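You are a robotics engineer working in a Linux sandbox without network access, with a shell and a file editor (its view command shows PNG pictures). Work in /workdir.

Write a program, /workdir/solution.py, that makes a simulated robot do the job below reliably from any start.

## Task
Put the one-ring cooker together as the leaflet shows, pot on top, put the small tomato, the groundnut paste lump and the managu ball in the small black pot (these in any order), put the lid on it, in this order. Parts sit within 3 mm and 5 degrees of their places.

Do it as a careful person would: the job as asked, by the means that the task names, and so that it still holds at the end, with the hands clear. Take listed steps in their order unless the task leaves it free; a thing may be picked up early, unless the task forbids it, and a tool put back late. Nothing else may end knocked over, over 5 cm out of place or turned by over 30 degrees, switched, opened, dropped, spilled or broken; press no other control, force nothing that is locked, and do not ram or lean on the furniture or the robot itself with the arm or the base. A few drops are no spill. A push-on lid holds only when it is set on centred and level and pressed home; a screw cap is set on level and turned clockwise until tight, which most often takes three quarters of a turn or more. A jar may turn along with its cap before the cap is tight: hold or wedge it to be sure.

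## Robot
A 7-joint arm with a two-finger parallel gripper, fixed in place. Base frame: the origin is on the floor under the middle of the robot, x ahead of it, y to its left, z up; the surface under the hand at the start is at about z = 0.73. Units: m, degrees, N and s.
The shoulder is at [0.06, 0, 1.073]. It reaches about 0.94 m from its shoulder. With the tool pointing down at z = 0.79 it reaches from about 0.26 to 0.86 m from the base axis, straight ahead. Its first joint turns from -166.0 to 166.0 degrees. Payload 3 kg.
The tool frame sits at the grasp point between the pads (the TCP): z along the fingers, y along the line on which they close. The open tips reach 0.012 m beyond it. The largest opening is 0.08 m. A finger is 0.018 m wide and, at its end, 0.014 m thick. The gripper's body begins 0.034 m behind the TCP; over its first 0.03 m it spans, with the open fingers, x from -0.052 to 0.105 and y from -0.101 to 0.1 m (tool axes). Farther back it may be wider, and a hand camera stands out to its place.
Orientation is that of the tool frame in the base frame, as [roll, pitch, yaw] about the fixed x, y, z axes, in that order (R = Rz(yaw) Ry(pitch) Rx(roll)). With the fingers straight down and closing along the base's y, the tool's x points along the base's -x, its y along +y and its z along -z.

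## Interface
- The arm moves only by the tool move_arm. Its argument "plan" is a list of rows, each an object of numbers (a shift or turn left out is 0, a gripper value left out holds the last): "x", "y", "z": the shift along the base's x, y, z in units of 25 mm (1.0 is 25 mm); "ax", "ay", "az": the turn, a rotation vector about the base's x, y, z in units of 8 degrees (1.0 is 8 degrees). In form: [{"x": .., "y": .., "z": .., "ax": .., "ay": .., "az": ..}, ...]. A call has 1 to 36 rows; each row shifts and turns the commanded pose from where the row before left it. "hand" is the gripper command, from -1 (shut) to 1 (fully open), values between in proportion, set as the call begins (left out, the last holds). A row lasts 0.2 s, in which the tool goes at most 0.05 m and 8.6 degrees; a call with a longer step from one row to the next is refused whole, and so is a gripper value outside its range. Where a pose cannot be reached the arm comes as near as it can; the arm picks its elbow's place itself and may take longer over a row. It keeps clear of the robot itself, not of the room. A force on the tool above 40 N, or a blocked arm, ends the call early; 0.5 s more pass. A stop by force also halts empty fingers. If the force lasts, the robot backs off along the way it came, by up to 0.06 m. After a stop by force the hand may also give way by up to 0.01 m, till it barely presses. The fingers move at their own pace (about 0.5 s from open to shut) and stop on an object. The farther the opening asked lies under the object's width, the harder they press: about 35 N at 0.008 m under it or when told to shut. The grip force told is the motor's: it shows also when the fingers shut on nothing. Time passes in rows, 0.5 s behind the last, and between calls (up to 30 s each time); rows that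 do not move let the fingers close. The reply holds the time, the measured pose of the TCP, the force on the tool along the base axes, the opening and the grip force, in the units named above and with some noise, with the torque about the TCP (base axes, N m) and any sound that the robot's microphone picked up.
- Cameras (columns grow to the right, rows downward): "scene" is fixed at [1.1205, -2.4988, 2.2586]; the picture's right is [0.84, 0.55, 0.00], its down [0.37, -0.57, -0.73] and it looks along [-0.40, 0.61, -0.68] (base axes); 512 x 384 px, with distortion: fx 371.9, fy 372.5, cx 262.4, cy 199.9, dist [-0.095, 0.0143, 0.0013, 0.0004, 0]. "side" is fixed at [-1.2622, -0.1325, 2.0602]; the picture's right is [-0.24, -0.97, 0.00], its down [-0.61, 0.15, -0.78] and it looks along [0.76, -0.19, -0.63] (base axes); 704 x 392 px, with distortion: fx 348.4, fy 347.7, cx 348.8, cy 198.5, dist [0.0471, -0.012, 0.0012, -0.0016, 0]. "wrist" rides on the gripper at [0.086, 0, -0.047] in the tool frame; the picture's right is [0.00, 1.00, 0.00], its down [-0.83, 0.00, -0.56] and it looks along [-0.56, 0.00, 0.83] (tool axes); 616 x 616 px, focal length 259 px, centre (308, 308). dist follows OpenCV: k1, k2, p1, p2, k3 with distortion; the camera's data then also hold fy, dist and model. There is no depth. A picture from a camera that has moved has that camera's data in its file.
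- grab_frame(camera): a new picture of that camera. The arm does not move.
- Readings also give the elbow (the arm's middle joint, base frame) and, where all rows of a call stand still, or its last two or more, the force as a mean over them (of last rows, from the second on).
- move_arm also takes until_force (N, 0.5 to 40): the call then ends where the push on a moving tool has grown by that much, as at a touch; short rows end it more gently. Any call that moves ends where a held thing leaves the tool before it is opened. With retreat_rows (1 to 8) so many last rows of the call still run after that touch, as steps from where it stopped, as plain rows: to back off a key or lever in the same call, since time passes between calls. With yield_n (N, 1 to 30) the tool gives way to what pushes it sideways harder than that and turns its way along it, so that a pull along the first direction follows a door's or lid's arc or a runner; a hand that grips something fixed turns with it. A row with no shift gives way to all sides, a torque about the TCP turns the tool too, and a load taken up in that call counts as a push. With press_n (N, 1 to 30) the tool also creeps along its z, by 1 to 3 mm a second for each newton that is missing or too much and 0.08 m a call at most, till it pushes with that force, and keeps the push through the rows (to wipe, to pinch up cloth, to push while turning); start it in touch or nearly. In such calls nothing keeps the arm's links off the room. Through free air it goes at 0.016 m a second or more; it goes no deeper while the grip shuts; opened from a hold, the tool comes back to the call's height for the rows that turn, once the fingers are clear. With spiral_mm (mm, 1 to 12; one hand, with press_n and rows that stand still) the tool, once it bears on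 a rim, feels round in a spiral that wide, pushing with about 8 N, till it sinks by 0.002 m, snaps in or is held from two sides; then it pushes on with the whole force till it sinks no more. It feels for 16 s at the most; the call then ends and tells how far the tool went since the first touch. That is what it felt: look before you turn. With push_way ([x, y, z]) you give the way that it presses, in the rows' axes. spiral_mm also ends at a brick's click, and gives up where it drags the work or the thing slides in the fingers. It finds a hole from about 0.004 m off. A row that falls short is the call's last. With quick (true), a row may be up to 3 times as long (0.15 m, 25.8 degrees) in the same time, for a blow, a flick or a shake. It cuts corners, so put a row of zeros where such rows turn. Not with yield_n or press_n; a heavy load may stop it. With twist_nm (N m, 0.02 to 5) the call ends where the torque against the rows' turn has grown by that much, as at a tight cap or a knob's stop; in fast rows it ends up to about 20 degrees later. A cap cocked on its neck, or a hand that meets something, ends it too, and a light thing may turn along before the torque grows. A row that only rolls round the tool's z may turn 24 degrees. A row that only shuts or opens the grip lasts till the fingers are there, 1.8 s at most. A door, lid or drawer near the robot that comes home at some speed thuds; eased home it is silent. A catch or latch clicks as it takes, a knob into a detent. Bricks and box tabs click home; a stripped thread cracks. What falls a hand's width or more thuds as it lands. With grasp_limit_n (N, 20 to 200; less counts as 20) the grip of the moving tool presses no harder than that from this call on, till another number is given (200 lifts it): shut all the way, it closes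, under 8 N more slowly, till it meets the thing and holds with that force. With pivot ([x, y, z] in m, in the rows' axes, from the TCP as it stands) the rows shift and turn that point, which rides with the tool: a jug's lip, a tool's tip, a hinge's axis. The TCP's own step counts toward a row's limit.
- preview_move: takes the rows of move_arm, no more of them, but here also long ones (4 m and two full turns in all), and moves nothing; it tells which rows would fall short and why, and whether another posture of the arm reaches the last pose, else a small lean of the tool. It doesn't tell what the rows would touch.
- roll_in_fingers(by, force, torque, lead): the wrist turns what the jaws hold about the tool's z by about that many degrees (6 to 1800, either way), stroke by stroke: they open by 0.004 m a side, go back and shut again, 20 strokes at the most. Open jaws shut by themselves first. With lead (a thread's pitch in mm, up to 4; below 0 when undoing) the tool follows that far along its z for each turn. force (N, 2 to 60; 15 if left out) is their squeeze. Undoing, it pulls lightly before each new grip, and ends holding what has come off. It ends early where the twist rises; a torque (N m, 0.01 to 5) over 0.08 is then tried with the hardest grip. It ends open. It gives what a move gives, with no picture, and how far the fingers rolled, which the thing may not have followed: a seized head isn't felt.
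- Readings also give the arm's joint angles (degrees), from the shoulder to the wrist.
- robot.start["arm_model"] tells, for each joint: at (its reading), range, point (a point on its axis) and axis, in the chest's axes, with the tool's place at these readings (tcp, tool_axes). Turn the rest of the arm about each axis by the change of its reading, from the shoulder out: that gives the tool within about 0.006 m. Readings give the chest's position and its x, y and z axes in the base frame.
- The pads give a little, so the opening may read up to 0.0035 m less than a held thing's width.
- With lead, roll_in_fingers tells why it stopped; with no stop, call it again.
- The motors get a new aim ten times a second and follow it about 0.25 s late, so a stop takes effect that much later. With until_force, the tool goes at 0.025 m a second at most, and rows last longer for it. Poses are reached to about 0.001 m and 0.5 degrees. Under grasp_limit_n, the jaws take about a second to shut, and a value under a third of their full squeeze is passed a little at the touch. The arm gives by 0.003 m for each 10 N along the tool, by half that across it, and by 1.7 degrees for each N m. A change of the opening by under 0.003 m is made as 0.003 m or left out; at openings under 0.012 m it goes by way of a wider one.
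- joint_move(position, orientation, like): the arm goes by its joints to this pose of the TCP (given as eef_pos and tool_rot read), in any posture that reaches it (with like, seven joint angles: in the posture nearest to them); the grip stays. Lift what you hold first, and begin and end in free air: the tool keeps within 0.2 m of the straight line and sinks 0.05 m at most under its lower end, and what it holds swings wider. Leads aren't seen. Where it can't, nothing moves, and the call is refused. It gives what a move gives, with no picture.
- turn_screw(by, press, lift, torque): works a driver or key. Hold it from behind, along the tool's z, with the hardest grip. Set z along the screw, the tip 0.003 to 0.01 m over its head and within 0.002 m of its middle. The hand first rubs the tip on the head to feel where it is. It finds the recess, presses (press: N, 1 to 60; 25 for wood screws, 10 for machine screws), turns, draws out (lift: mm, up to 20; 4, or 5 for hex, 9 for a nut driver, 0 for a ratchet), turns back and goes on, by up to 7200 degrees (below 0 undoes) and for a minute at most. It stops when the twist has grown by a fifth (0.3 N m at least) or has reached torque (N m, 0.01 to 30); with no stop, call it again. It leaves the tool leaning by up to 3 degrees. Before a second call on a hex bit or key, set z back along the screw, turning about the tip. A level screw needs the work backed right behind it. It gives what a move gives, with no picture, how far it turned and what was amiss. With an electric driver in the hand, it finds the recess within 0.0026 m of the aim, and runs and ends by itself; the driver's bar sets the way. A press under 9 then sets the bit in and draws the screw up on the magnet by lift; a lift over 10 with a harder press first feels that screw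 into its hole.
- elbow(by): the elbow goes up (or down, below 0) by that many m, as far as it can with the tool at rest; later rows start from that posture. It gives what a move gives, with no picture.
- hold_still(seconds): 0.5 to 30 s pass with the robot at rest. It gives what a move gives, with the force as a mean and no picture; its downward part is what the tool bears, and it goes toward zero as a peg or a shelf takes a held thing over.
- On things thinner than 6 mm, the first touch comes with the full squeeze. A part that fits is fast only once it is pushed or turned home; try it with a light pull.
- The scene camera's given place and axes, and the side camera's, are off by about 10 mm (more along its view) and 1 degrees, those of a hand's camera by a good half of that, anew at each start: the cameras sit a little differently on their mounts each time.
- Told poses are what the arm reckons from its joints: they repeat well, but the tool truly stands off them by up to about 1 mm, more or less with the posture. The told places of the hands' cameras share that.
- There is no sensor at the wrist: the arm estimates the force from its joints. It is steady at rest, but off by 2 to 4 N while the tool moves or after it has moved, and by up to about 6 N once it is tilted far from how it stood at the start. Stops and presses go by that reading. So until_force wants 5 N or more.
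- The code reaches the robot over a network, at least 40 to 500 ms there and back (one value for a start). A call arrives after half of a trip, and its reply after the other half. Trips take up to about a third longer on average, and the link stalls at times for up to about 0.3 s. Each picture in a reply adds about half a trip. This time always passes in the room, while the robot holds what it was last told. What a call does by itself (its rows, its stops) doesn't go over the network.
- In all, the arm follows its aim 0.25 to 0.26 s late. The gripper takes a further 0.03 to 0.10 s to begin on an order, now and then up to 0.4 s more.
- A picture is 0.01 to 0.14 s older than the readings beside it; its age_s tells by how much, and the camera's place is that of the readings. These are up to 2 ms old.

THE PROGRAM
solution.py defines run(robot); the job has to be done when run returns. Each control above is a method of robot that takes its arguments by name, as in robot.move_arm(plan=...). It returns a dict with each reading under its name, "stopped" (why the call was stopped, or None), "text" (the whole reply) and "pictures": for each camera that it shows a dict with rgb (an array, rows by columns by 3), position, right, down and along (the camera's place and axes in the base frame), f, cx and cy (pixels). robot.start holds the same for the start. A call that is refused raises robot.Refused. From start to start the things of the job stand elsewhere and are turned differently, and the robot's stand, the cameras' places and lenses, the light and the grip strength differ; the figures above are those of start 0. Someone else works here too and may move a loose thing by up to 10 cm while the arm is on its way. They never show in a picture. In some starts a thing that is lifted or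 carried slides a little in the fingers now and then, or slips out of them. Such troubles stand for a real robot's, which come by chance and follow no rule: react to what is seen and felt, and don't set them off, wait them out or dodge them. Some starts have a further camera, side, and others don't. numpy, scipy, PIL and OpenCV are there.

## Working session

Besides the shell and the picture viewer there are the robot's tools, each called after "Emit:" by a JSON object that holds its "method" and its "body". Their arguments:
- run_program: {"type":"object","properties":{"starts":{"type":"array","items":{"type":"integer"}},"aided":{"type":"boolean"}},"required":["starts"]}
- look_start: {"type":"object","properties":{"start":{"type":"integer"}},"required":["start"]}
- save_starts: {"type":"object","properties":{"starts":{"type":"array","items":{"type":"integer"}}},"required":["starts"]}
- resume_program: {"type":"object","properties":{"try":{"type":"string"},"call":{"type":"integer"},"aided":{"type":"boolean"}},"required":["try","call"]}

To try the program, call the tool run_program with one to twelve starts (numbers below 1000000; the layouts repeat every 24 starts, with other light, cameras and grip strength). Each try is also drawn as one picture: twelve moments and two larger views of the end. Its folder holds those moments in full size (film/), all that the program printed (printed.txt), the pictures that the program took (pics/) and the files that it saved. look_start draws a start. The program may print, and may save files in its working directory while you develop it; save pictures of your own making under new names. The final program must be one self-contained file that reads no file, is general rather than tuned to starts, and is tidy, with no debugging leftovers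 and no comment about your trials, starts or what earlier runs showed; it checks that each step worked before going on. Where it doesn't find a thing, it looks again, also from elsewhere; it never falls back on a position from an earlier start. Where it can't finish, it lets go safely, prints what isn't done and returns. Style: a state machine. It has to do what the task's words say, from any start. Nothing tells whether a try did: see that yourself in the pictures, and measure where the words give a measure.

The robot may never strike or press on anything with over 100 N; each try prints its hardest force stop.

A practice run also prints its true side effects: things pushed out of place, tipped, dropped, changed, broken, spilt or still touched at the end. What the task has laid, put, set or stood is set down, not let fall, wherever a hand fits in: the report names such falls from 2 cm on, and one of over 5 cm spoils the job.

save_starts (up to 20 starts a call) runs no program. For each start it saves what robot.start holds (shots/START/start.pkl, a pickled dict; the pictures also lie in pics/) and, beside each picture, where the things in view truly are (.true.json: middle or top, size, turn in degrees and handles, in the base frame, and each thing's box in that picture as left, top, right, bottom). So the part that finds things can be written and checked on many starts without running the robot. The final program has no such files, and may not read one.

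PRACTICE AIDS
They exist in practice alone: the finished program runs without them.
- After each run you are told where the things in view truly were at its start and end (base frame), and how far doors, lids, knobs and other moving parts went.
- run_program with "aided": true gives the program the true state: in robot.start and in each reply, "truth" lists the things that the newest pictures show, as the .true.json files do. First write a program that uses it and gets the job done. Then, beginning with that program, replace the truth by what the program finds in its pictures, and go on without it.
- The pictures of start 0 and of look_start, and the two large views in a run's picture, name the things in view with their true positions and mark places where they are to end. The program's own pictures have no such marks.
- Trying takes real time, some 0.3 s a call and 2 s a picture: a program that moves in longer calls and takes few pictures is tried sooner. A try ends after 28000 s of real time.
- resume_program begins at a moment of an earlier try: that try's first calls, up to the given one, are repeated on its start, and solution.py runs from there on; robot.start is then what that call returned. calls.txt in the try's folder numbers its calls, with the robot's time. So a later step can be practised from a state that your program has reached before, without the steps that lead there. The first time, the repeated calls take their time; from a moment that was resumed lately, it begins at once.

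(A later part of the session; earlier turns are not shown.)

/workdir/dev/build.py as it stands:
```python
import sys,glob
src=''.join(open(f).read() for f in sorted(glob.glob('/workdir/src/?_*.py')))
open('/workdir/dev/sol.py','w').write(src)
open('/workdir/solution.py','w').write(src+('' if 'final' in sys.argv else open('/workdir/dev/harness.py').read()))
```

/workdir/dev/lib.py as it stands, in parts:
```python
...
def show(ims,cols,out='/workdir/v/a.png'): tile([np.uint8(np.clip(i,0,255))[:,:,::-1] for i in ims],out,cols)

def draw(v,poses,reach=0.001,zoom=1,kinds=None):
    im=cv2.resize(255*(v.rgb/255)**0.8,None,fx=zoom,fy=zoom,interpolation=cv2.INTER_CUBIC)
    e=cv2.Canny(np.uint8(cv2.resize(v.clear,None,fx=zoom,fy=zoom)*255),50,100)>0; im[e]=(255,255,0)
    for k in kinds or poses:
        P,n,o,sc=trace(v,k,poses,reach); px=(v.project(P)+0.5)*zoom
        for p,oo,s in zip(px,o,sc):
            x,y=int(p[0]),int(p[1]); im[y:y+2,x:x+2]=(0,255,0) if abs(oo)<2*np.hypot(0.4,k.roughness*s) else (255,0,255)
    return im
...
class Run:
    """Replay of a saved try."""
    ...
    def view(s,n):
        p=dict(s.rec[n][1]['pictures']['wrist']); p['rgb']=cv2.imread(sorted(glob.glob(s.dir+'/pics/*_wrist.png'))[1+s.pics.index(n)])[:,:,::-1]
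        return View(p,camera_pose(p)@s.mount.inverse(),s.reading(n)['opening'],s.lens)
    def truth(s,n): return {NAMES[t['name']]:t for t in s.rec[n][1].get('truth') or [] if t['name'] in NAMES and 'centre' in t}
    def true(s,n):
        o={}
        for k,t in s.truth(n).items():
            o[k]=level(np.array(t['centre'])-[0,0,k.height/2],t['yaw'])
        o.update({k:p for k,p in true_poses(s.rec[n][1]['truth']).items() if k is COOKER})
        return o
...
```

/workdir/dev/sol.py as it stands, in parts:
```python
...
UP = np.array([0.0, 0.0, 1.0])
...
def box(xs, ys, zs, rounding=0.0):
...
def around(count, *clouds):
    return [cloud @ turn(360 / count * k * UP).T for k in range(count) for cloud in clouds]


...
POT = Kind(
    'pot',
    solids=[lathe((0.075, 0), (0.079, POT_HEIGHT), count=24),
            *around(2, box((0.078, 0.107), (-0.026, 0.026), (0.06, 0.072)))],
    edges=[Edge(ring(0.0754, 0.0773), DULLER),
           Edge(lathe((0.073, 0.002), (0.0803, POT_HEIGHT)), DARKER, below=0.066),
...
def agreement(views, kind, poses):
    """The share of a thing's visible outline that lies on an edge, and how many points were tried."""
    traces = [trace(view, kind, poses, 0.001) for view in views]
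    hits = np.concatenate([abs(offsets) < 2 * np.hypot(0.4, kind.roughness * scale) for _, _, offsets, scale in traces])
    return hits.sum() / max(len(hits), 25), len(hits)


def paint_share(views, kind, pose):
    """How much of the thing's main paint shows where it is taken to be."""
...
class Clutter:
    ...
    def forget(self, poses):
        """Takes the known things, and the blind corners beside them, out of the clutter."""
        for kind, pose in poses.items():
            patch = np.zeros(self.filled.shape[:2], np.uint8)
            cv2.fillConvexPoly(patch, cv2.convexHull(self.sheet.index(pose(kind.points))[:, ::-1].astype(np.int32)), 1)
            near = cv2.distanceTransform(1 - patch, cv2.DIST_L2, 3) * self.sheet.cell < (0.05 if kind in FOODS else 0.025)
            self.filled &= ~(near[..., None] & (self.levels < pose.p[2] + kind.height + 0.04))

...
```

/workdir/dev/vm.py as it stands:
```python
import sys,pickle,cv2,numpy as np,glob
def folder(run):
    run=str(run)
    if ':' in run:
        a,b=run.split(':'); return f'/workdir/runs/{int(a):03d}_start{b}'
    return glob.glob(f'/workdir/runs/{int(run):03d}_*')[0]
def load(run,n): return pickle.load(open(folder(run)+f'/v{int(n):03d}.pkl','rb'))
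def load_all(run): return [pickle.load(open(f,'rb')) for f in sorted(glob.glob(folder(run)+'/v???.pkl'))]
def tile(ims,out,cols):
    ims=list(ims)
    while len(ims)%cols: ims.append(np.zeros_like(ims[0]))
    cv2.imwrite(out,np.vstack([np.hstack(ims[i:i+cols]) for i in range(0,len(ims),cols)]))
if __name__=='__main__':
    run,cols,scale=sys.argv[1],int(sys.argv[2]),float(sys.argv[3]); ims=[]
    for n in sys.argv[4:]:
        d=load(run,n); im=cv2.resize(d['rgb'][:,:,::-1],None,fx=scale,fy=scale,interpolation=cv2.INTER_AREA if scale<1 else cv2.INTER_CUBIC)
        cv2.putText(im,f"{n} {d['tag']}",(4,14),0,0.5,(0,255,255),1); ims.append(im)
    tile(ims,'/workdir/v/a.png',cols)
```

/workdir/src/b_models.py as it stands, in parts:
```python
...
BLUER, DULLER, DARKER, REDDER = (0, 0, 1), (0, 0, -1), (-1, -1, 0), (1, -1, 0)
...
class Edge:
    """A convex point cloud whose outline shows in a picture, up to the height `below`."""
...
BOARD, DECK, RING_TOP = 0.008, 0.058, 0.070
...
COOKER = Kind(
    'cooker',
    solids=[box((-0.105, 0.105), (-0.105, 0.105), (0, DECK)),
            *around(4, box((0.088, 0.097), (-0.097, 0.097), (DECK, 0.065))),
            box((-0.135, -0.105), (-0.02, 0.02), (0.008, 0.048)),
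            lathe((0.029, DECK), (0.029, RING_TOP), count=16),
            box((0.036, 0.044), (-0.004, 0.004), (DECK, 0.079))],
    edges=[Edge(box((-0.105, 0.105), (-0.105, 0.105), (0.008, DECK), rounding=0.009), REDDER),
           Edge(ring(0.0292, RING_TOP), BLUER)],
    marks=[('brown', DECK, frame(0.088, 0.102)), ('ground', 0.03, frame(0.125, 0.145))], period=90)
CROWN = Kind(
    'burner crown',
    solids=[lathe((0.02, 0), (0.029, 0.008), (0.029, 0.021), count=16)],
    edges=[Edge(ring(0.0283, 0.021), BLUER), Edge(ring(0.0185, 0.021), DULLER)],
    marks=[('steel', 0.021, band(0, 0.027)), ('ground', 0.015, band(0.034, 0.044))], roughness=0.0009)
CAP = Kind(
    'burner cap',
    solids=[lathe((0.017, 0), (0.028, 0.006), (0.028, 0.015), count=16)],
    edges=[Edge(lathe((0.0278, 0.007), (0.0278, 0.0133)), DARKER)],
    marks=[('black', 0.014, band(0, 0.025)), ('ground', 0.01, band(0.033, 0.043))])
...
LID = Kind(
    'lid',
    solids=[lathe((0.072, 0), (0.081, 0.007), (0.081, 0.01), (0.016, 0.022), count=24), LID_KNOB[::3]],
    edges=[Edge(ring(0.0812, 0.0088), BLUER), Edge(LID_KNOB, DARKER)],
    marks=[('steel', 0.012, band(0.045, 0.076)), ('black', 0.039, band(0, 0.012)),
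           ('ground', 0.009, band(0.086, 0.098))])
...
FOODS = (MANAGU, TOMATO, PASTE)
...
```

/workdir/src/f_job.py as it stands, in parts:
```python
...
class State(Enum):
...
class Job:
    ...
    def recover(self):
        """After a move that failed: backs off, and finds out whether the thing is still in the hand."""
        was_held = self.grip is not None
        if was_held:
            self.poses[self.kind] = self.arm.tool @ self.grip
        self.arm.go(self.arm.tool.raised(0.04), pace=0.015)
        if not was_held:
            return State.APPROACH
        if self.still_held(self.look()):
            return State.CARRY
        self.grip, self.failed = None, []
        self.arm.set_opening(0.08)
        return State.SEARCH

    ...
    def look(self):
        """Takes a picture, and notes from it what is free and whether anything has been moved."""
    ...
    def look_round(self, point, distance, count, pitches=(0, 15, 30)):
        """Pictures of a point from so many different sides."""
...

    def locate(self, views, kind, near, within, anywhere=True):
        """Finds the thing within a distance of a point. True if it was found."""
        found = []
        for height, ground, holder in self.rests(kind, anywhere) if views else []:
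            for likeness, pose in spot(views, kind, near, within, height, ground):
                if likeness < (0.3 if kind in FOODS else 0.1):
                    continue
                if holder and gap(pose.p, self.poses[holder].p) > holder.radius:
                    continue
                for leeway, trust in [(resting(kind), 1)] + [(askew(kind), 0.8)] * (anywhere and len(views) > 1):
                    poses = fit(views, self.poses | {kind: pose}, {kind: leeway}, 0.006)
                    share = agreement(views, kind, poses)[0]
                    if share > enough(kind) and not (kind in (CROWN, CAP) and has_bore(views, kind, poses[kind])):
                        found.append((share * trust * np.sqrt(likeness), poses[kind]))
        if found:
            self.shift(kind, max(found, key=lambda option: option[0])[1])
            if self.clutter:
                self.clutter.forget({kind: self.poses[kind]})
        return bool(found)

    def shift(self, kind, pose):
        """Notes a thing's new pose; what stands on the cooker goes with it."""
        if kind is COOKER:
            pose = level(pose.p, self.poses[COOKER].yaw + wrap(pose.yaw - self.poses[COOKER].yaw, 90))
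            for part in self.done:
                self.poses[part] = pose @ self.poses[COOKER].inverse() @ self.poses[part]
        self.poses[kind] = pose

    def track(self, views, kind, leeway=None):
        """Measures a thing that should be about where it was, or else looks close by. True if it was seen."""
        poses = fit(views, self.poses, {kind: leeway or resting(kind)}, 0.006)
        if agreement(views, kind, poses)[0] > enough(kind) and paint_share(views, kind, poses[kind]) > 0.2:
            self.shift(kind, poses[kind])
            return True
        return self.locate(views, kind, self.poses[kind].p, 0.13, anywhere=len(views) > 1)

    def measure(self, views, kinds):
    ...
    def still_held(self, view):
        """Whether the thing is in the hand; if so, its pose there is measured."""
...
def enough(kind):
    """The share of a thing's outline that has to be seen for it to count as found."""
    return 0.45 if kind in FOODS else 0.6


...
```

```bash
cd /workdir; python3 - <<'E'
import re
def sub(f,a,b):
    s=open(f).read(); assert s.count(a)==1,(f,a,s.count(a)); open(f,'w').write(s.replace(a,b))
sub('src/b_models.py',"""    edges=[Edge(box((-0.105, 0.105), (-0.105, 0.105), (0.008, DECK), rounding=0.009), REDDER),
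""","""    edges=[Edge(np.vstack([box((-0.105, 0.105), (-0.105, 0.105), (0.008, DECK), rounding=0.009),
                           *around(4, box((0.09, 0.097), (-0.085, 0.085), (0.06, 0.0635)))]), REDDER),
""")
sub('src/f_job.py',"return 0.45 if kind in FOODS else 0.6","return 0.6 if kind in (CROWN, CAP, LID) else 0.45")
sub('src/f_job.py','''    def locate(self, views, kind, near, within, anywhere=True):
        """Finds the thing within a distance of a point. True if it was found."""
        found = []''','''    def sightings(self, views, kind, near, within, anywhere):
        """Where the thing shows within a distance of a point: [(share of its outline, pose)], the likeliest first."""
        found = []''')
sub('src/f_job.py','''                        found.append((share * trust * np.sqrt(likeness), poses[kind]))
        if found:
            self.shift(kind, max(found, key=lambda option: option[0])[1])
            if self.clutter:
                self.clutter.forget({kind: self.poses[kind]})
        return bool(found)
''','''                        found.append((share * trust * np.sqrt(likeness), share, poses[kind]))
        return [option[1:] for option in sorted(found, key=lambda option: -option[0])]

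    def locate(self, views, kind, near, within, anywhere=True, better_than=0):
        """Finds the thing within a distance of a point. True if it was found."""
        for share, pose in self.sightings(views, kind, near, within, anywhere):
            if share > better_than:
                self.shift(kind, pose)
                if self.clutter:
                    self.clutter.forget({kind: self.poses[kind]})
                return True
        return False
''')
sub('src/f_job.py','''        if agreement(views, kind, poses)[0] > enough(kind) and paint_share(views, kind, poses[kind]) > 0.2:
            self.shift(kind, poses[kind])
            return True
        return self.locate(views, kind, self.poses[kind].p, 0.13, anywhere=len(views) > 1)
''','''        share = agreement(views, kind, poses)[0] * (paint_share(views, kind, poses[kind]) > 0.2)
        if share < 0.75 and self.locate(views, kind, self.poses[kind].p, 0.13, len(views) > 1, better_than=share + 0.1):
            return True
        if share > enough(kind):
            self.shift(kind, poses[kind])
        return share > enough(kind)
''')
sub('src/f_job.py','''        if self.still_held(self.look()):
            return State.CARRY
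''','''        if self.still_held(self.look()):
            self.track(self.look_round(self.poses[COOKER].p + DECK * UP, 0.33, 2), COOKER)
            return State.CARRY
''')
E
python3 dev/build.py
```

```text
(no output)
```

Emit:
{"method": "run_program", "body": {"starts": [75], "aided": true}}

```text
start 75: the program ran to its end; ended at 483 s after 235 calls; force stops 0; side effects: none; picture: runs/016_start75/film.png
truly, at the start (base frame, m): burner crown middle [0.825, 0.255, 0.74], turned 168.0 degrees; little burner cap middle [0.728, 0.209, 0.737], turned -28.0 degrees; square pan support middle [0.539, 0.245, 0.753], turned 12.0 degrees; small black pot middle [0.536, -0.255, 0.769], turned -173.0 degrees; small tomato middle [0.56, -0.091, 0.757], turned -73.0 degrees; groundnut paste lump middle [0.4, -0.082, 0.755], turned 177.0 degrees; managu ball middle [0.481, -0.086, 0.758], turned 177.0 degrees; steel pot lid middle [0.771, -0.287, 0.75], turned -91.0 degrees; upper burr middle [0.565, 0.415, 0.74], turned -90.0 degrees; crank grip middle [0.655, 0.39, 0.758], turned -90.0 degrees; lower burr middle [0.565, 0.505, 0.737], turned -90.0 degrees; prep board middle [0.48, -0.087, 0.734], turned 177.0 degrees; spacer collar middle [0.655, 0.455, 0.745], turned -90.0 degrees
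truly, at the end (base frame, m): burner crown middle [0.75, -0.02, 0.802], turned 165.0 degrees; little burner cap middle [0.75, -0.019, 0.813], turned -58.0 degrees; square pan support middle [0.751, -0.02, 0.811], turned 0.0 degrees; small black pot middle [0.751, -0.014, 0.873], turned -79.0 degrees; small tomato middle [0.56, -0.091, 0.757], turned -73.0 degrees; pot top [0.751, -0.014, 0.838], turned -79.0 degrees; groundnut paste lump middle [0.4, -0.082, 0.755], turned 177.0 degrees; managu ball middle [0.481, -0.086, 0.758], turned 177.0 degrees; steel pot lid middle [0.771, -0.287, 0.75], turned -91.0 degrees; prep board middle [0.48, -0.087, 0.734], turned 177.0 degrees; one-ring cooker middle [0.748, -0.02, 0.769], turned -90.0 degrees
done 3 calls 235 {'APPROACH:pan support': 2, 'CARRY:pan support': 2, 'VERIFY:pan support': 2, 'APPROACH:pot': 2, 'CARRY:pot': 10, 'RECOVER:pot': 8}
```

```bash
cd /workdir; sed -n '/choose pan support/,$p' runs/016_start75/log.txt | cut -c1-190 | grep -v PIC | head -150
```

```text
== choose pan support -> APPROACH cpu0.0
   plan ([25.893, 0.583, 0.771, 12.166, -0.0, -0.0], np.float64(0.0)) cpu0.2
  #62 140.6s n12 {'hand': -0.35} [0.5832, 0.2542, 0.8716] s-14 p-0.2 r-0.1 w0.0257 g0.2 F[0.2, -0.9, -1.1]  
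   track pan support True [0.5392, 0.2442, 0.73] y12.2 t0.0 0.95/792 c0.91 err[0.2, -0.8, 0.0] dy0.2 tt0
  #64 143.3s n7 {'hand': -0.35} [0.5833, 0.2535, 0.8107] s-13 p0.3 r-0.1 w0.0257 g0.0 F[1.0, 0.6, -0.5]  
   track pan support True [0.5394, 0.2443, 0.73] y12.2 t0.0 0.95/725 c0.96 err[0.4, -0.7, 0.0] dy0.2 tt0
== approach pan support -> GRASP cpu1.1
  #66 147.3s n13 {'until_force': 8} [0.5839, 0.2546, 0.7705] s-14 p-0.2 r-0.1 w0.0257 g0.1 F[-0.1, 0.6, -0.4]  
  #67 148.8s n3 {'hand': -1.0} [0.5837, 0.2545, 0.7705] s-14 p-0.2 r-0.0 w0.0059 g26.2 F[-0.5, -0.2, -0.3]  
== grasp pan support -> CARRY cpu0.0
  #68 150.9s n7  [0.5837, 0.2548, 0.7905] s-14 p-0.1 r-0.1 w0.0059 g25.9 F[0.8, 0.5, -4.2]  
  #69 156.6s n25  [0.7962, -0.0205, 0.879] s1 p-0.1 r-0.0 w0.0059 g25.7 F[0.4, 0.4, -3.1]  
== carry pan support -> SET_DOWN cpu0.1
   held True [0.7505, -0.0205, 0.8382] y-0.2 t0.1 slid [ 0.5 -0.4 -0.6] 0.95/518 c0.96 err[0.6, -0.6, 0.2] dy-0.2 tt0
   measure cooker [0.7508, -0.0199, 0.73] y0.0 t0.0 1.00/107 c0.56 err[0.8, 0.1, -0.0] dy0.0 tt0
  #71 159.7s n8  [0.7965, -0.0196, 0.8407] s2 p0.2 r0.1 w0.0059 g25.3 F[0.8, -0.1, -2.7]  
  #72 163.5s n23 {'until_force': 5} [0.7963, -0.0197, 0.8286] s2 p0.2 r0.1 w0.0059 g26.0 F[0.6, 1.1, -2.0] STOP stopped in row 15: the force on the tool changed by as much as was ask 
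  #73 165.0s n3 {'hand': -0.488} [0.7963, -0.0197, 0.8286] s2 p0.2 r0.1 w0.0209 g0.0 F[0.7, 1.1, 0.4]  
  #74 167.5s n9  [0.796, -0.0195, 0.8589] s2 p0.2 r0.1 w0.0209 g0.0 F[1.0, 0.1, -0.8]  
  #75 169.1s n5  [0.7957, -0.019, 0.9186] s2 p0.2 r0.1 w0.0209 g0.1 F[0.1, 0.3, -0.5]  
== set_down pan support -> VERIFY cpu0.6
  #76 171.2s n6  [0.6954, -0.0183, 0.9708] s-0 p-0.0 r0.4 w0.0209 g0.1 F[-0.5, 0.5, -0.2]  
  #78 175.2s n14  [0.7372, 0.033, 0.9725] s-79 p-0.1 r0.0 w0.0209 g0.0 F[-0.6, 0.0, -0.2]  
   measure cooker [0.7501, -0.02, 0.73] y-0.1 t0.0 0.75/273 c0.63 err[0.1, -0.0, -0.0] dy-0.1 tt0
   locate pan support False
   track pan support True [0.7526, -0.0197, 0.7881] y0.4 t2.8 0.57/827 c0.69 err[1.5, 0.1, 0.0] dy0.4 tt0
   seated pan support False [2.5 0.4 0.1] [0.7526, -0.0197, 0.7881] y0.4 t2.8
== verify pan support -> APPROACH cpu3.9
   plan ([-1.535, 0.737, 0.831, 0.429, -2.73, -0.542], np.float64(1.4)) cpu0.1
  #80 182.6s n14 {'hand': -0.35} [0.7954, -0.0199, 0.9314] s2 p-2.7 r-0.8 w0.0259 g0.1 F[0.0, 0.8, -0.7]  
   locate pan support False
   track pan support True [0.7533, -0.0196, 0.7881] y0.4 t2.8 0.60/636 c0.65 err[2.2, 0.2, 0.1] dy0.4 tt0
  #82 185.5s n7 {'hand': -0.35} [0.7964, -0.0195, 0.8708] s2 p-2.6 r-0.3 w0.0259 g0.1 F[1.2, -0.1, -0.1]  
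   locate pan support False
   track pan support True [0.7527, -0.02, 0.7881] y0.5 t2.8 0.71/659 c0.64 err[1.6, -0.2, 0.0] dy0.5 tt0
== approach pan support -> GRASP cpu1.3
  #84 189.5s n13 {'until_force': 8} [0.7964, -0.02, 0.8311] s2 p-2.8 r-0.7 w0.0259 g0.2 F[-0.1, 1.8, -0.3]  
  #85 191.1s n3 {'hand': -1.0} [0.7963, -0.0201, 0.8312] s2 p-2.8 r-0.5 w0.0059 g25.8 F[-0.5, 1.6, 0.0]  
== grasp pan support -> CARRY cpu0.0
  #86 193.1s n7  [0.7967, -0.0205, 0.8507] s2 p-2.7 r-0.6 w0.0059 g26.0 F[1.4, -1.3, -3.5]  
  #87 194.8s n5  [0.7947, -0.0199, 0.8791] s2 p-0.2 r0.0 w0.0059 g26.2 F[0.6, 0.4, -3.1]  
== carry pan support -> SET_DOWN cpu0.0
   held True [0.7473, -0.0202, 0.8378] y0.1 t2.5 slid [ 2.5 -0.4 -0.1] 0.94/435 c0.95 err[0.3, -0.2, -0.2] dy0.1 tt3
   measure cooker [0.7506, -0.0198, 0.73] y-0.0 t0.0 1.00/106 c0.55 err[0.6, 0.2, -0.0] dy-0.0 tt0
  #89 196.9s n3  [0.7958, -0.0195, 0.8812] s1 p-2.5 r-0.2 w0.0059 g25.9 F[0.3, 0.1, -2.9]  
   held True [0.7504, -0.0195, 0.8381] y-0.5 t0.2 slid [ 2.4 -0.4 -0.1] 0.94/437 c0.95 err[0.4, -0.6, 0.1] dy-0.5 tt0
   measure cooker [0.7506, -0.02, 0.73] y0.0 t0.0 1.00/108 c0.55 err[0.6, 0.0, -0.0] dy0.0 tt0
  #91 200.0s n8  [0.7963, -0.0193, 0.8434] s2 p-2.7 r-0.2 w0.0059 g25.8 F[1.2, 0.0, -2.2]  
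  #92 204.1s n23 {'until_force': 5} [0.7965, -0.0194, 0.8311] s2 p-2.6 r-0.1 w0.0059 g25.5 F[1.2, 0.6, -2.1] STOP stopped in row 17: the force on the tool changed by as much as was ask 
  #93 205.6s n3 {'hand': -0.488} [0.7965, -0.0194, 0.8311] s2 p-2.6 r-0.2 w0.0209 g0.1 F[0.7, 1.0, 0.9]  
  #94 208.0s n9  [0.7964, -0.0194, 0.8613] s2 p-2.6 r-0.2 w0.0209 g0.0 F[0.9, 0.0, -1.1]  
  #95 209.7s n5  [0.7961, -0.0198, 0.9209] s2 p-2.6 r-0.2 w0.0209 g0.2 F[0.4, 0.0, -0.2]  
== set_down pan support -> VERIFY cpu1.2
  #96 211.7s n6  [0.6951, -0.0178, 0.9704] s0 p-0.2 r0.1 w0.0209 g0.0 F[0.9, 0.6, -0.2]  
  #98 215.6s n14  [0.7342, -0.072, 0.9721] s79 p-0.0 r0.1 w0.0209 g0.1 F[0.0, 0.4, -0.3]  
   measure cooker [0.7504, -0.0201, 0.73] y0.0 t0.0 0.80/272 c0.64 err[0.4, -0.1, -0.0] dy0.0 tt0
   locate pan support False
   track pan support True [0.7511, -0.0193, 0.7875] y0.3 t0.5 0.59/741 c0.89 err[1.2, 0.5, -0.5] dy0.3 tt0
   seated pan support True [ 0.7  0.8 -0.5] [0.7511, -0.0193, 0.7875] y0.3 t0.5
== verify pan support -> CHOOSE cpu3.8
== choose pot -> APPROACH cpu0.0
   plan ([-25.78, 0.465, 0.79, 47.85, 0.0, 0.0], np.float64(0.0)) cpu0.0
  #100 222.5s n12 {'hand': -0.25} [0.4785, -0.2023, 0.8902] s74 p0.1 r0.0 w0.0299 g0.0 F[1.1, 0.6, -0.2]  
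   locate pot False
   track pot True [0.537, -0.255, 0.73] y6.6 t0.0 0.75/285 c0.91 err[1.0, -0.0, 0.0] dy-0.4 tt0
  #102 225.6s n7 {'hand': -0.25} [0.4793, -0.2019, 0.83] s73 p0.1 r-0.1 w0.0299 g0.0 F[0.2, 1.0, -0.4]  
   locate pot False
   track pot True [0.5369, -0.2545, 0.73] y6.4 t0.0 0.61/247 c0.89 err[0.9, 0.5, 0.0] dy-0.6 tt0
== approach pot -> GRASP cpu1.7
  #104 229.9s n13 {'until_force': 8} [0.4803, -0.2012, 0.7903] s72 p-0.3 r0.2 w0.0299 g0.0 F[0.7, 0.8, -0.3]  
  #105 231.4s n3 {'hand': -1.0} [0.4806, -0.2018, 0.7905] s72 p-0.3 r1.0 w0.0041 g26.0 F[-0.1, -1.0, 1.5]  
== grasp pot -> CARRY cpu0.0
  #106 233.7s n7  [0.4802, -0.2012, 0.8096] s72 p-0.2 r0.0 w0.0034 g26.2 F[0.4, 1.2, -5.2]  
  #107 238.6s n21  [0.691, -0.0699, 0.9435] s136 p0.1 r0.1 w0.0034 g26.4 F[0.2, -1.2, -4.5]  
== carry pot -> SET_DOWN cpu0.1
   held True [0.749, -0.0288, 0.8732] y87.7 t8.0 slid [ 5.   7.4 10.6] 0.56/201 c0.89 err[6.0, -4.5, -4.2] dy-7.3 tt5
   measure cooker [0.7509, -0.0197, 0.73] y-0.0 t0.0 0.82/62 c0.31 err[0.9, 0.3, -0.0] dy-0.0 tt0
   measure pan support [0.7515, -0.0191, 0.788] y0.0 t0.0 0.66/61 c0.93 err[1.5, 0.9, -0.0] dy0.0 tt0
  #109 241.0s n5  [0.6934, -0.0719, 0.9463] s139 p-5.0 r6.3 w0.0034 g26.2 F[0.5, 0.7, -4.2]  
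   held True [0.7515, -0.0199, 0.8837] y89.8 t0.1 slid [ 5.5  7.5 10.5] 0.57/202 c0.94 err[6.5, -3.9, -4.3] dy-7.2 tt5
   measure cooker [0.751, -0.0198, 0.73] y-0.1 t0.0 0.79/58 c0.33 err[1.0, 0.2, -0.0] dy-0.1 tt0
   measure pan support [0.7516, -0.0193, 0.788] y-0.2 t0.0 0.55/104 c0.90 err[1.6, 0.7, -0.0] dy-0.2 tt0
  #111 244.0s n8  [0.6932, -0.0716, 0.9085] s139 p-5.1 r6.5 w0.0034 g26.0 F[0.9, 0.1, -6.0]  
  #112 247.8s n23 {'until_force': 5} [0.6932, -0.0718, 0.896] s139 p-5.0 r6.6 w0.0034 g26.4 F[0.5, 0.8, -3.0] STOP stopped in row 16: the force on the tool changed by as much as was ask 
  #113 249.3s n3 {'hand': -0.5} [0.6934, -0.0719, 0.8961] s139 p-4.9 r6.4 w0.0203 g0.0 F[0.6, 0.9, -0.5]  
  #114 251.8s n9  [0.6934, -0.0717, 0.9263] s139 p-4.9 r6.4 w0.0203 g0.0 F[0.7, 0.5, -1.6]  
  #115 253.5s n5  [0.6931, -0.0713, 0.9859] s139 p-4.9 r6.4 w0.0203 g0.1 F[0.2, 0.7, -1.3]  
== set_down pot -> VERIFY cpu1.1
  #116 255.4s n6  [0.7837, -0.0552, 1.0243] s138 p-0.0 r0.1 w0.0203 g0.2 F[0.4, -0.7, -1.8]  
  #118 259.4s n14  [0.7247, -0.0612, 1.0244] s64 p-0.0 r-0.3 w0.0203 g0.2 F[0.2, 0.4, -1.0]  
   measure cooker [0.7509, -0.0193, 0.73] y-0.1 t0.0 0.97/129 c0.37 err[0.9, 0.7, -0.0] dy-0.1 tt0
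   measure pan support [0.7531, -0.019, 0.788] y0.3 t0.0 0.60/151 c0.82 err[3.1, 1.0, -0.0] dy0.3 tt0
   locate pot True [0.7452, -0.0139, 0.834] y98.4 t0.0 0.80/467 c0.81 err[1.2, 0.1, -0.0] dy1.4 tt0
   track pot True [0.7452, -0.0139, 0.834] y98.4 t0.0 0.80/467 c0.81 err[1.2, 0.1, -0.0] dy1.4 tt0
   seated pot False [-6.9  5.2  0. ] [0.7452, -0.0139, 0.834] y98.4 t0.0
== verify pot -> APPROACH cpu3.9
   plan ([3.412, 0.738, 0.894, -41.62, 0.0, -0.0], np.float64(0.0)) cpu0.0
  #120 267.5s n17 {'hand': -0.25} [0.7954, 0.0442, 0.9933] s-45 p0.1 r0.2 w0.0304 g0.0 F[0.6, -0.4, 0.2]  
   locate pot False
   track pot True [0.7444, -0.0144, 0.834] y97.1 t0.0 0.75/281 c0.80 err[0.4, -0.4, -0.0] dy0.1 tt0
  #122 270.4s n6 {'hand': -0.25} [0.7961, 0.0424, 0.9343] s-46 p0.0 r-0.0 w0.0304 g0.1 F[0.2, 0.3, 0.7]  
   locate pot False
   track pot True [0.745, -0.0141, 0.834] y97.4 t0.0 0.64/247 c0.84 err[1.0, -0.1, 0.0] dy0.4 tt0
== approach pot -> GRASP cpu1.7
  #124 274.7s n13 {'until_force': 8} [0.7963, 0.0421, 0.8936] s-46 p-0.0 r-0.0 w0.0304 g0.1 F[0.6, 1.2, 0.3]  
  #125 276.0s n3  [0.7963, 0.043, 0.8939] s-46 p0.0 r0.0 w0.0304 g0.0 F[0.3, 0.8, -0.4]  
  #126 277.5s n3 {'hand': -1.0} [0.7967, 0.0428, 0.8943] s-46 p-0.1 r0.9 w0.0047 g26.1 F[-0.5, 0.6, 1.7]  
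== grasp pot -> CARRY cpu0.0
  #127 279.6s n7  [0.797, 0.0433, 0.9137] s-46 p-0.0 r-0.1 w0.0038 g25.9 F[0.4, 0.0, -5.7]  
  #128 281.5s n6  [0.8103, 0.0299, 0.9438] s-52 p-0.1 r0.2 w0.0038 g26.9 F[0.8, -0.6, -4.1]  
== carry pot -> SET_DOWN cpu0.1
   held True [0.7509, -0.0184, 0.8852] y89.2 t0.2 slid [ 1.6 -0.1 -1.2] 0.52/187 c0.79 err[-6.0, 1.7, 7.2] dy-3.8 tt5
   measure cooker [0.7509, -0.0193, 0.73] y-0.1 t0.0 0.26/58 c0.28 err[0.9, 0.7, -0.0] dy-0.1 tt0
   measure pan support [0.7531, -0.019, 0.788] y0.3 t0.0 0.00/9 c0.81 err[2.1, 1.0, -0.0] dy0.3 tt0
  #130 284.6s n8  [0.8111, 0.0306, 0.9049] s-52 p0.3 r0.1 w0.0038 g25.9 F[0.4, 0.0, -4.3]  
  #131 286.8s n23 {'until_force': 5} [0.8111, 0.0298, 0.9015] s-52 p0.1 r0.8 w0.0038 g26.1 F[0.0, 0.4, -2.8] STOP stopped in row 7: the force on the tool changed by as much as was aske 
== set_down pot -> RECOVER cpu0.5
  #132 288.7s n6  [0.8115, 0.0302, 0.941] s-52 p-0.1 r0.0 w0.0038 g25.8 F[1.1, 1.0, -4.8]  
   locate cooker False
   held True [0.7513, -0.0176, 0.8827] y89.0 t0.1 slid [ 3.1 -0.1 -1.9] 0.58/186 c0.81 err[-7.8, 2.4, 7.7] dy-5.0 tt5
  #134 291.6s n7  [0.681, 0.0528, 1.0138] s-51 p0.2 r0.4 w0.0038 g25.9 F[0.6, 0.8, -5.0]  
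  #136 295.7s n14  [0.6624, -0.0663, 1.0141] s35 p-0.1 r-0.2 w0.0038 g26.3 F[0.8, 0.8, -5.0]  
   locate cooker False
   track cooker True [0.7498, -0.02, 0.73] y-0.1 t0.0 0.49/192 c0.36 err[-0.2, -0.0, -0.0] dy-0.1 tt0
== recover pot -> CARRY cpu2.4
  #138 299.5s n7  [0.6621, -0.066, 1.0342] s35 p0.1 r-0.2 w0.0038 g26.2 F[0.2, 1.1, -5.1]  
  #139 303.1s n14  [0.8102, 0.0298, 0.9415] s-51 p-0.5 r-0.2 w0.0038 g26.0 F[1.1, 0.5, -4.8]  
== carry pot -> SET_DOWN cpu0.1
   locate cooker False
   held True [0.7514, -0.0195, 0.8833] y89.6 t0.6 slid [ 3.4 -0.1 -2.2] 0.62/186 c0.79 err[-7.9, 2.8, 8.3] dy-5.4 tt5
   measure cooker [0.7501, -0.0227, 0.73] y-0.2 t0.0 0.92/53 c0.24 err[0.1, -2.7, -0.0] dy-0.2 tt0
   measure pan support [0.7523, -0.0224, 0.788] y0.2 t0.0 0.00/0 c0.79 err[1.3, -2.4, -0.0] dy0.2 tt0
  #141 306.3s n8  [0.8111, 0.0255, 0.9043] s-50 p0.3 r0.2 w0.0038 g26.0 F[1.1, -0.5, -3.8]  
  #142 307.6s n3  [0.8102, 0.0263, 0.9045] s-51 p0.3 r-0.1 w0.0038 g25.9 F[0.6, 0.2, -3.8]  
  #143 308.9s n3  [0.8104, 0.0269, 0.9036] s-51 p0.2 r0.1 w0.0038 g25.7 F[1.3, 1.1, -2.1]  
  #144 310.1s n3  [0.8107, 0.0253, 0.9035] s-50 p-0.1 r0.1 w0.0038 g25.7 F[0.9, 1.0, -3.6]  
  #145 311.4s n3  [0.811, 0.0264, 0.9036] s-50 p-0.1 r0.1 w0.0038 g26.2 F[1.3, 0.7, -3.7]  
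  #146 313.7s n23 {'until_force': 5} [0.8103, 0.0263, 0.9002] s-50 p-0.2 r1.1 w0.0038 g25.9 F[0.4, 0.7, -1.7] STOP stopped in row 8: the force on the tool changed by as much as was aske 
== set_down pot -> RECOVER cpu0.8
  #147 315.5s n6  [0.8113, 0.0262, 0.9398] s-50 p0.2 r-0.3 w0.0038 g26.1 F[1.2, 1.4, -4.8]  
   held True [0.7519, -0.0223, 0.8812] y90.2 t0.3 slid [ 3.5 -0.2 -2.3] 0.60/183 c0.80 err[-8.2, 2.6, 8.2] dy-4.8 tt5
  #149 318.4s n7  [0.6806, 0.0503, 1.0143] s-52 p0.1 r0.1 w0.0038 g26.1 F[0.4, 0.4, -6.2]  
  #151 322.4s n14  [0.6609, -0.069, 1.0139] s35 p-0.2 r-0.0 w0.0038 g26.2 F[1.3, 0.8, -5.3]  
   locate cooker False
   track cooker True [0.75, -0.0202, 0.73] y-0.3 t0.0 0.52/191 c0.37 err[-0.0, -0.2, -0.0] dy-0.3 tt0
== recover pot -> CARRY cpu2.3
  #153 326.2s n7  [0.6606, -0.0692, 1.0341] s35 p-0.1 r0.0 w0.0038 g26.1 F[1.7, -0.6, -5.4]  
  #154 329.7s n14  [0.8122, 0.0281, 0.9418] s-51 p0.0 r-0.1 w0.0038 g26.3 F[0.1, -0.1, -4.3]  
== carry pot -> SET_DOWN cpu0.1
   held True [0.752, -0.0206, 0.8834] y89.9 t0.1 slid [ 3.4 -0.2 -2.2] 0.61/180 c0.80 err[-8.1, 2.4, 8.4] dy-4.1 tt5
```

View /workdir/runs/016_start75/film.png

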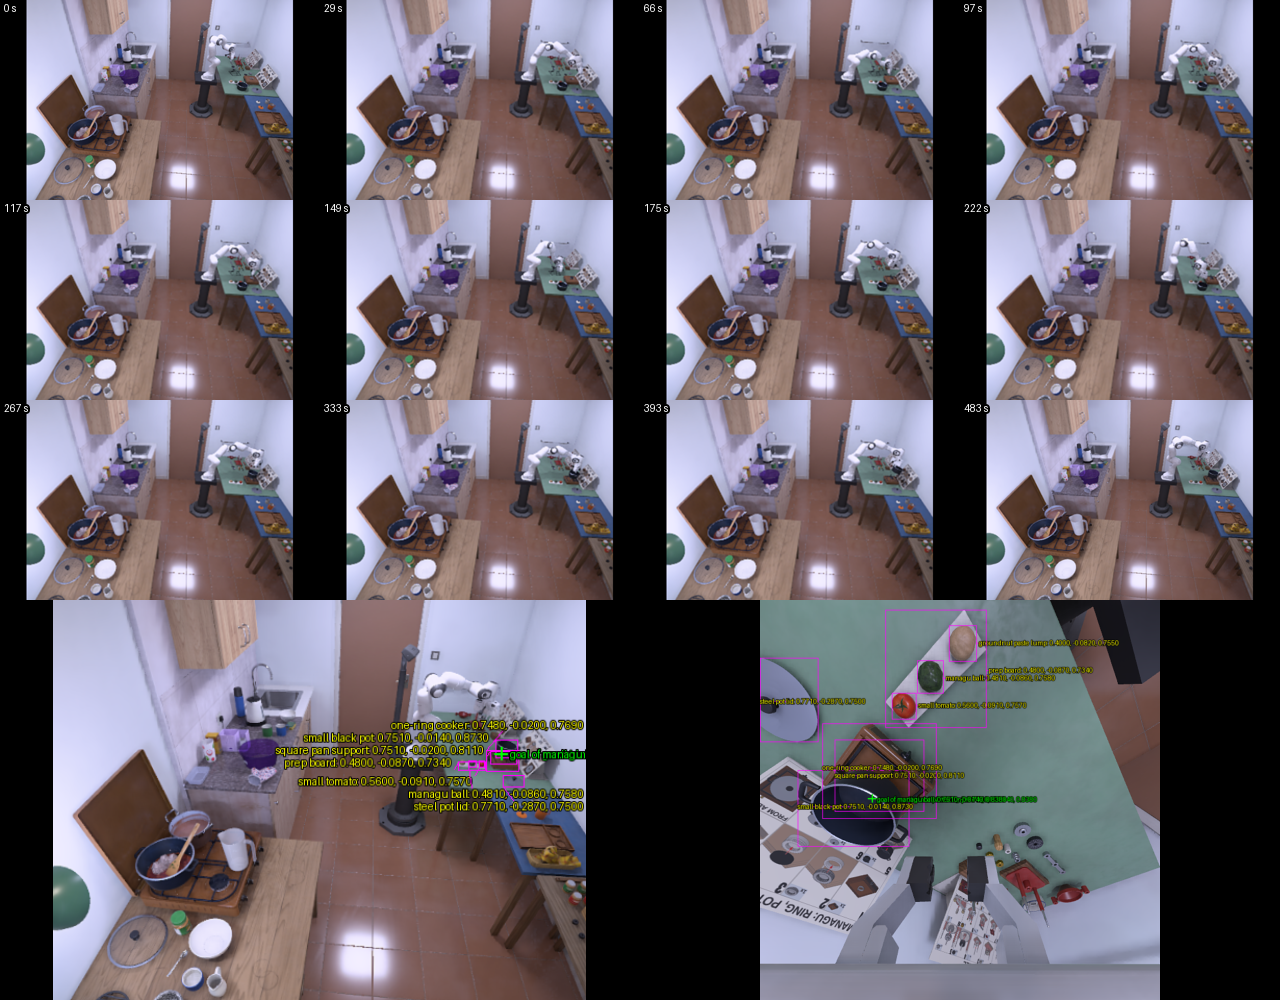

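```bash
cd /workdir/dev; cat > t_a.py <<'E'
from lib import *
r=Run('16:75')
ims=[]
for n in (101,103,108,129):
    v=r.view(n); T=r.true(n); t=r.truth(n)[POT]; print(n,{k:t[k] for k in t if k not in('box',)})
    P={k:p for k,p in T.items()}
    ims.append(draw(v,P,0.001,1.5,[POT]))
show(ims,2)
E
python3 t_a.py
```

```text
101 {'name': 'small black pot', 'centre': [0.536, -0.255, 0.769], 'size': [0.221, 0.158, 0.078], 'yaw': -173.0, 'tilt': 0, 'foot_top_z': [0.73, 0.808]}
103 {'name': 'small black pot', 'centre': [0.536, -0.255, 0.769], 'size': [0.221, 0.158, 0.078], 'yaw': -173.0, 'tilt': 0, 'foot_top_z': [0.73, 0.808]}
108 {'name': 'small black pot', 'centre': [0.744, -0.019, 0.916], 'size': [0.221, 0.158, 0.078], 'yaw': -85.0, 'tilt': 5, 'foot_top_z': [0.866, 0.967]}
129 {'name': 'small black pot', 'centre': [0.757, -0.02, 0.917], 'size': [0.221, 0.158, 0.078], 'yaw': -87.0, 'tilt': 5, 'foot_top_z': [0.867, 0.967]}
```

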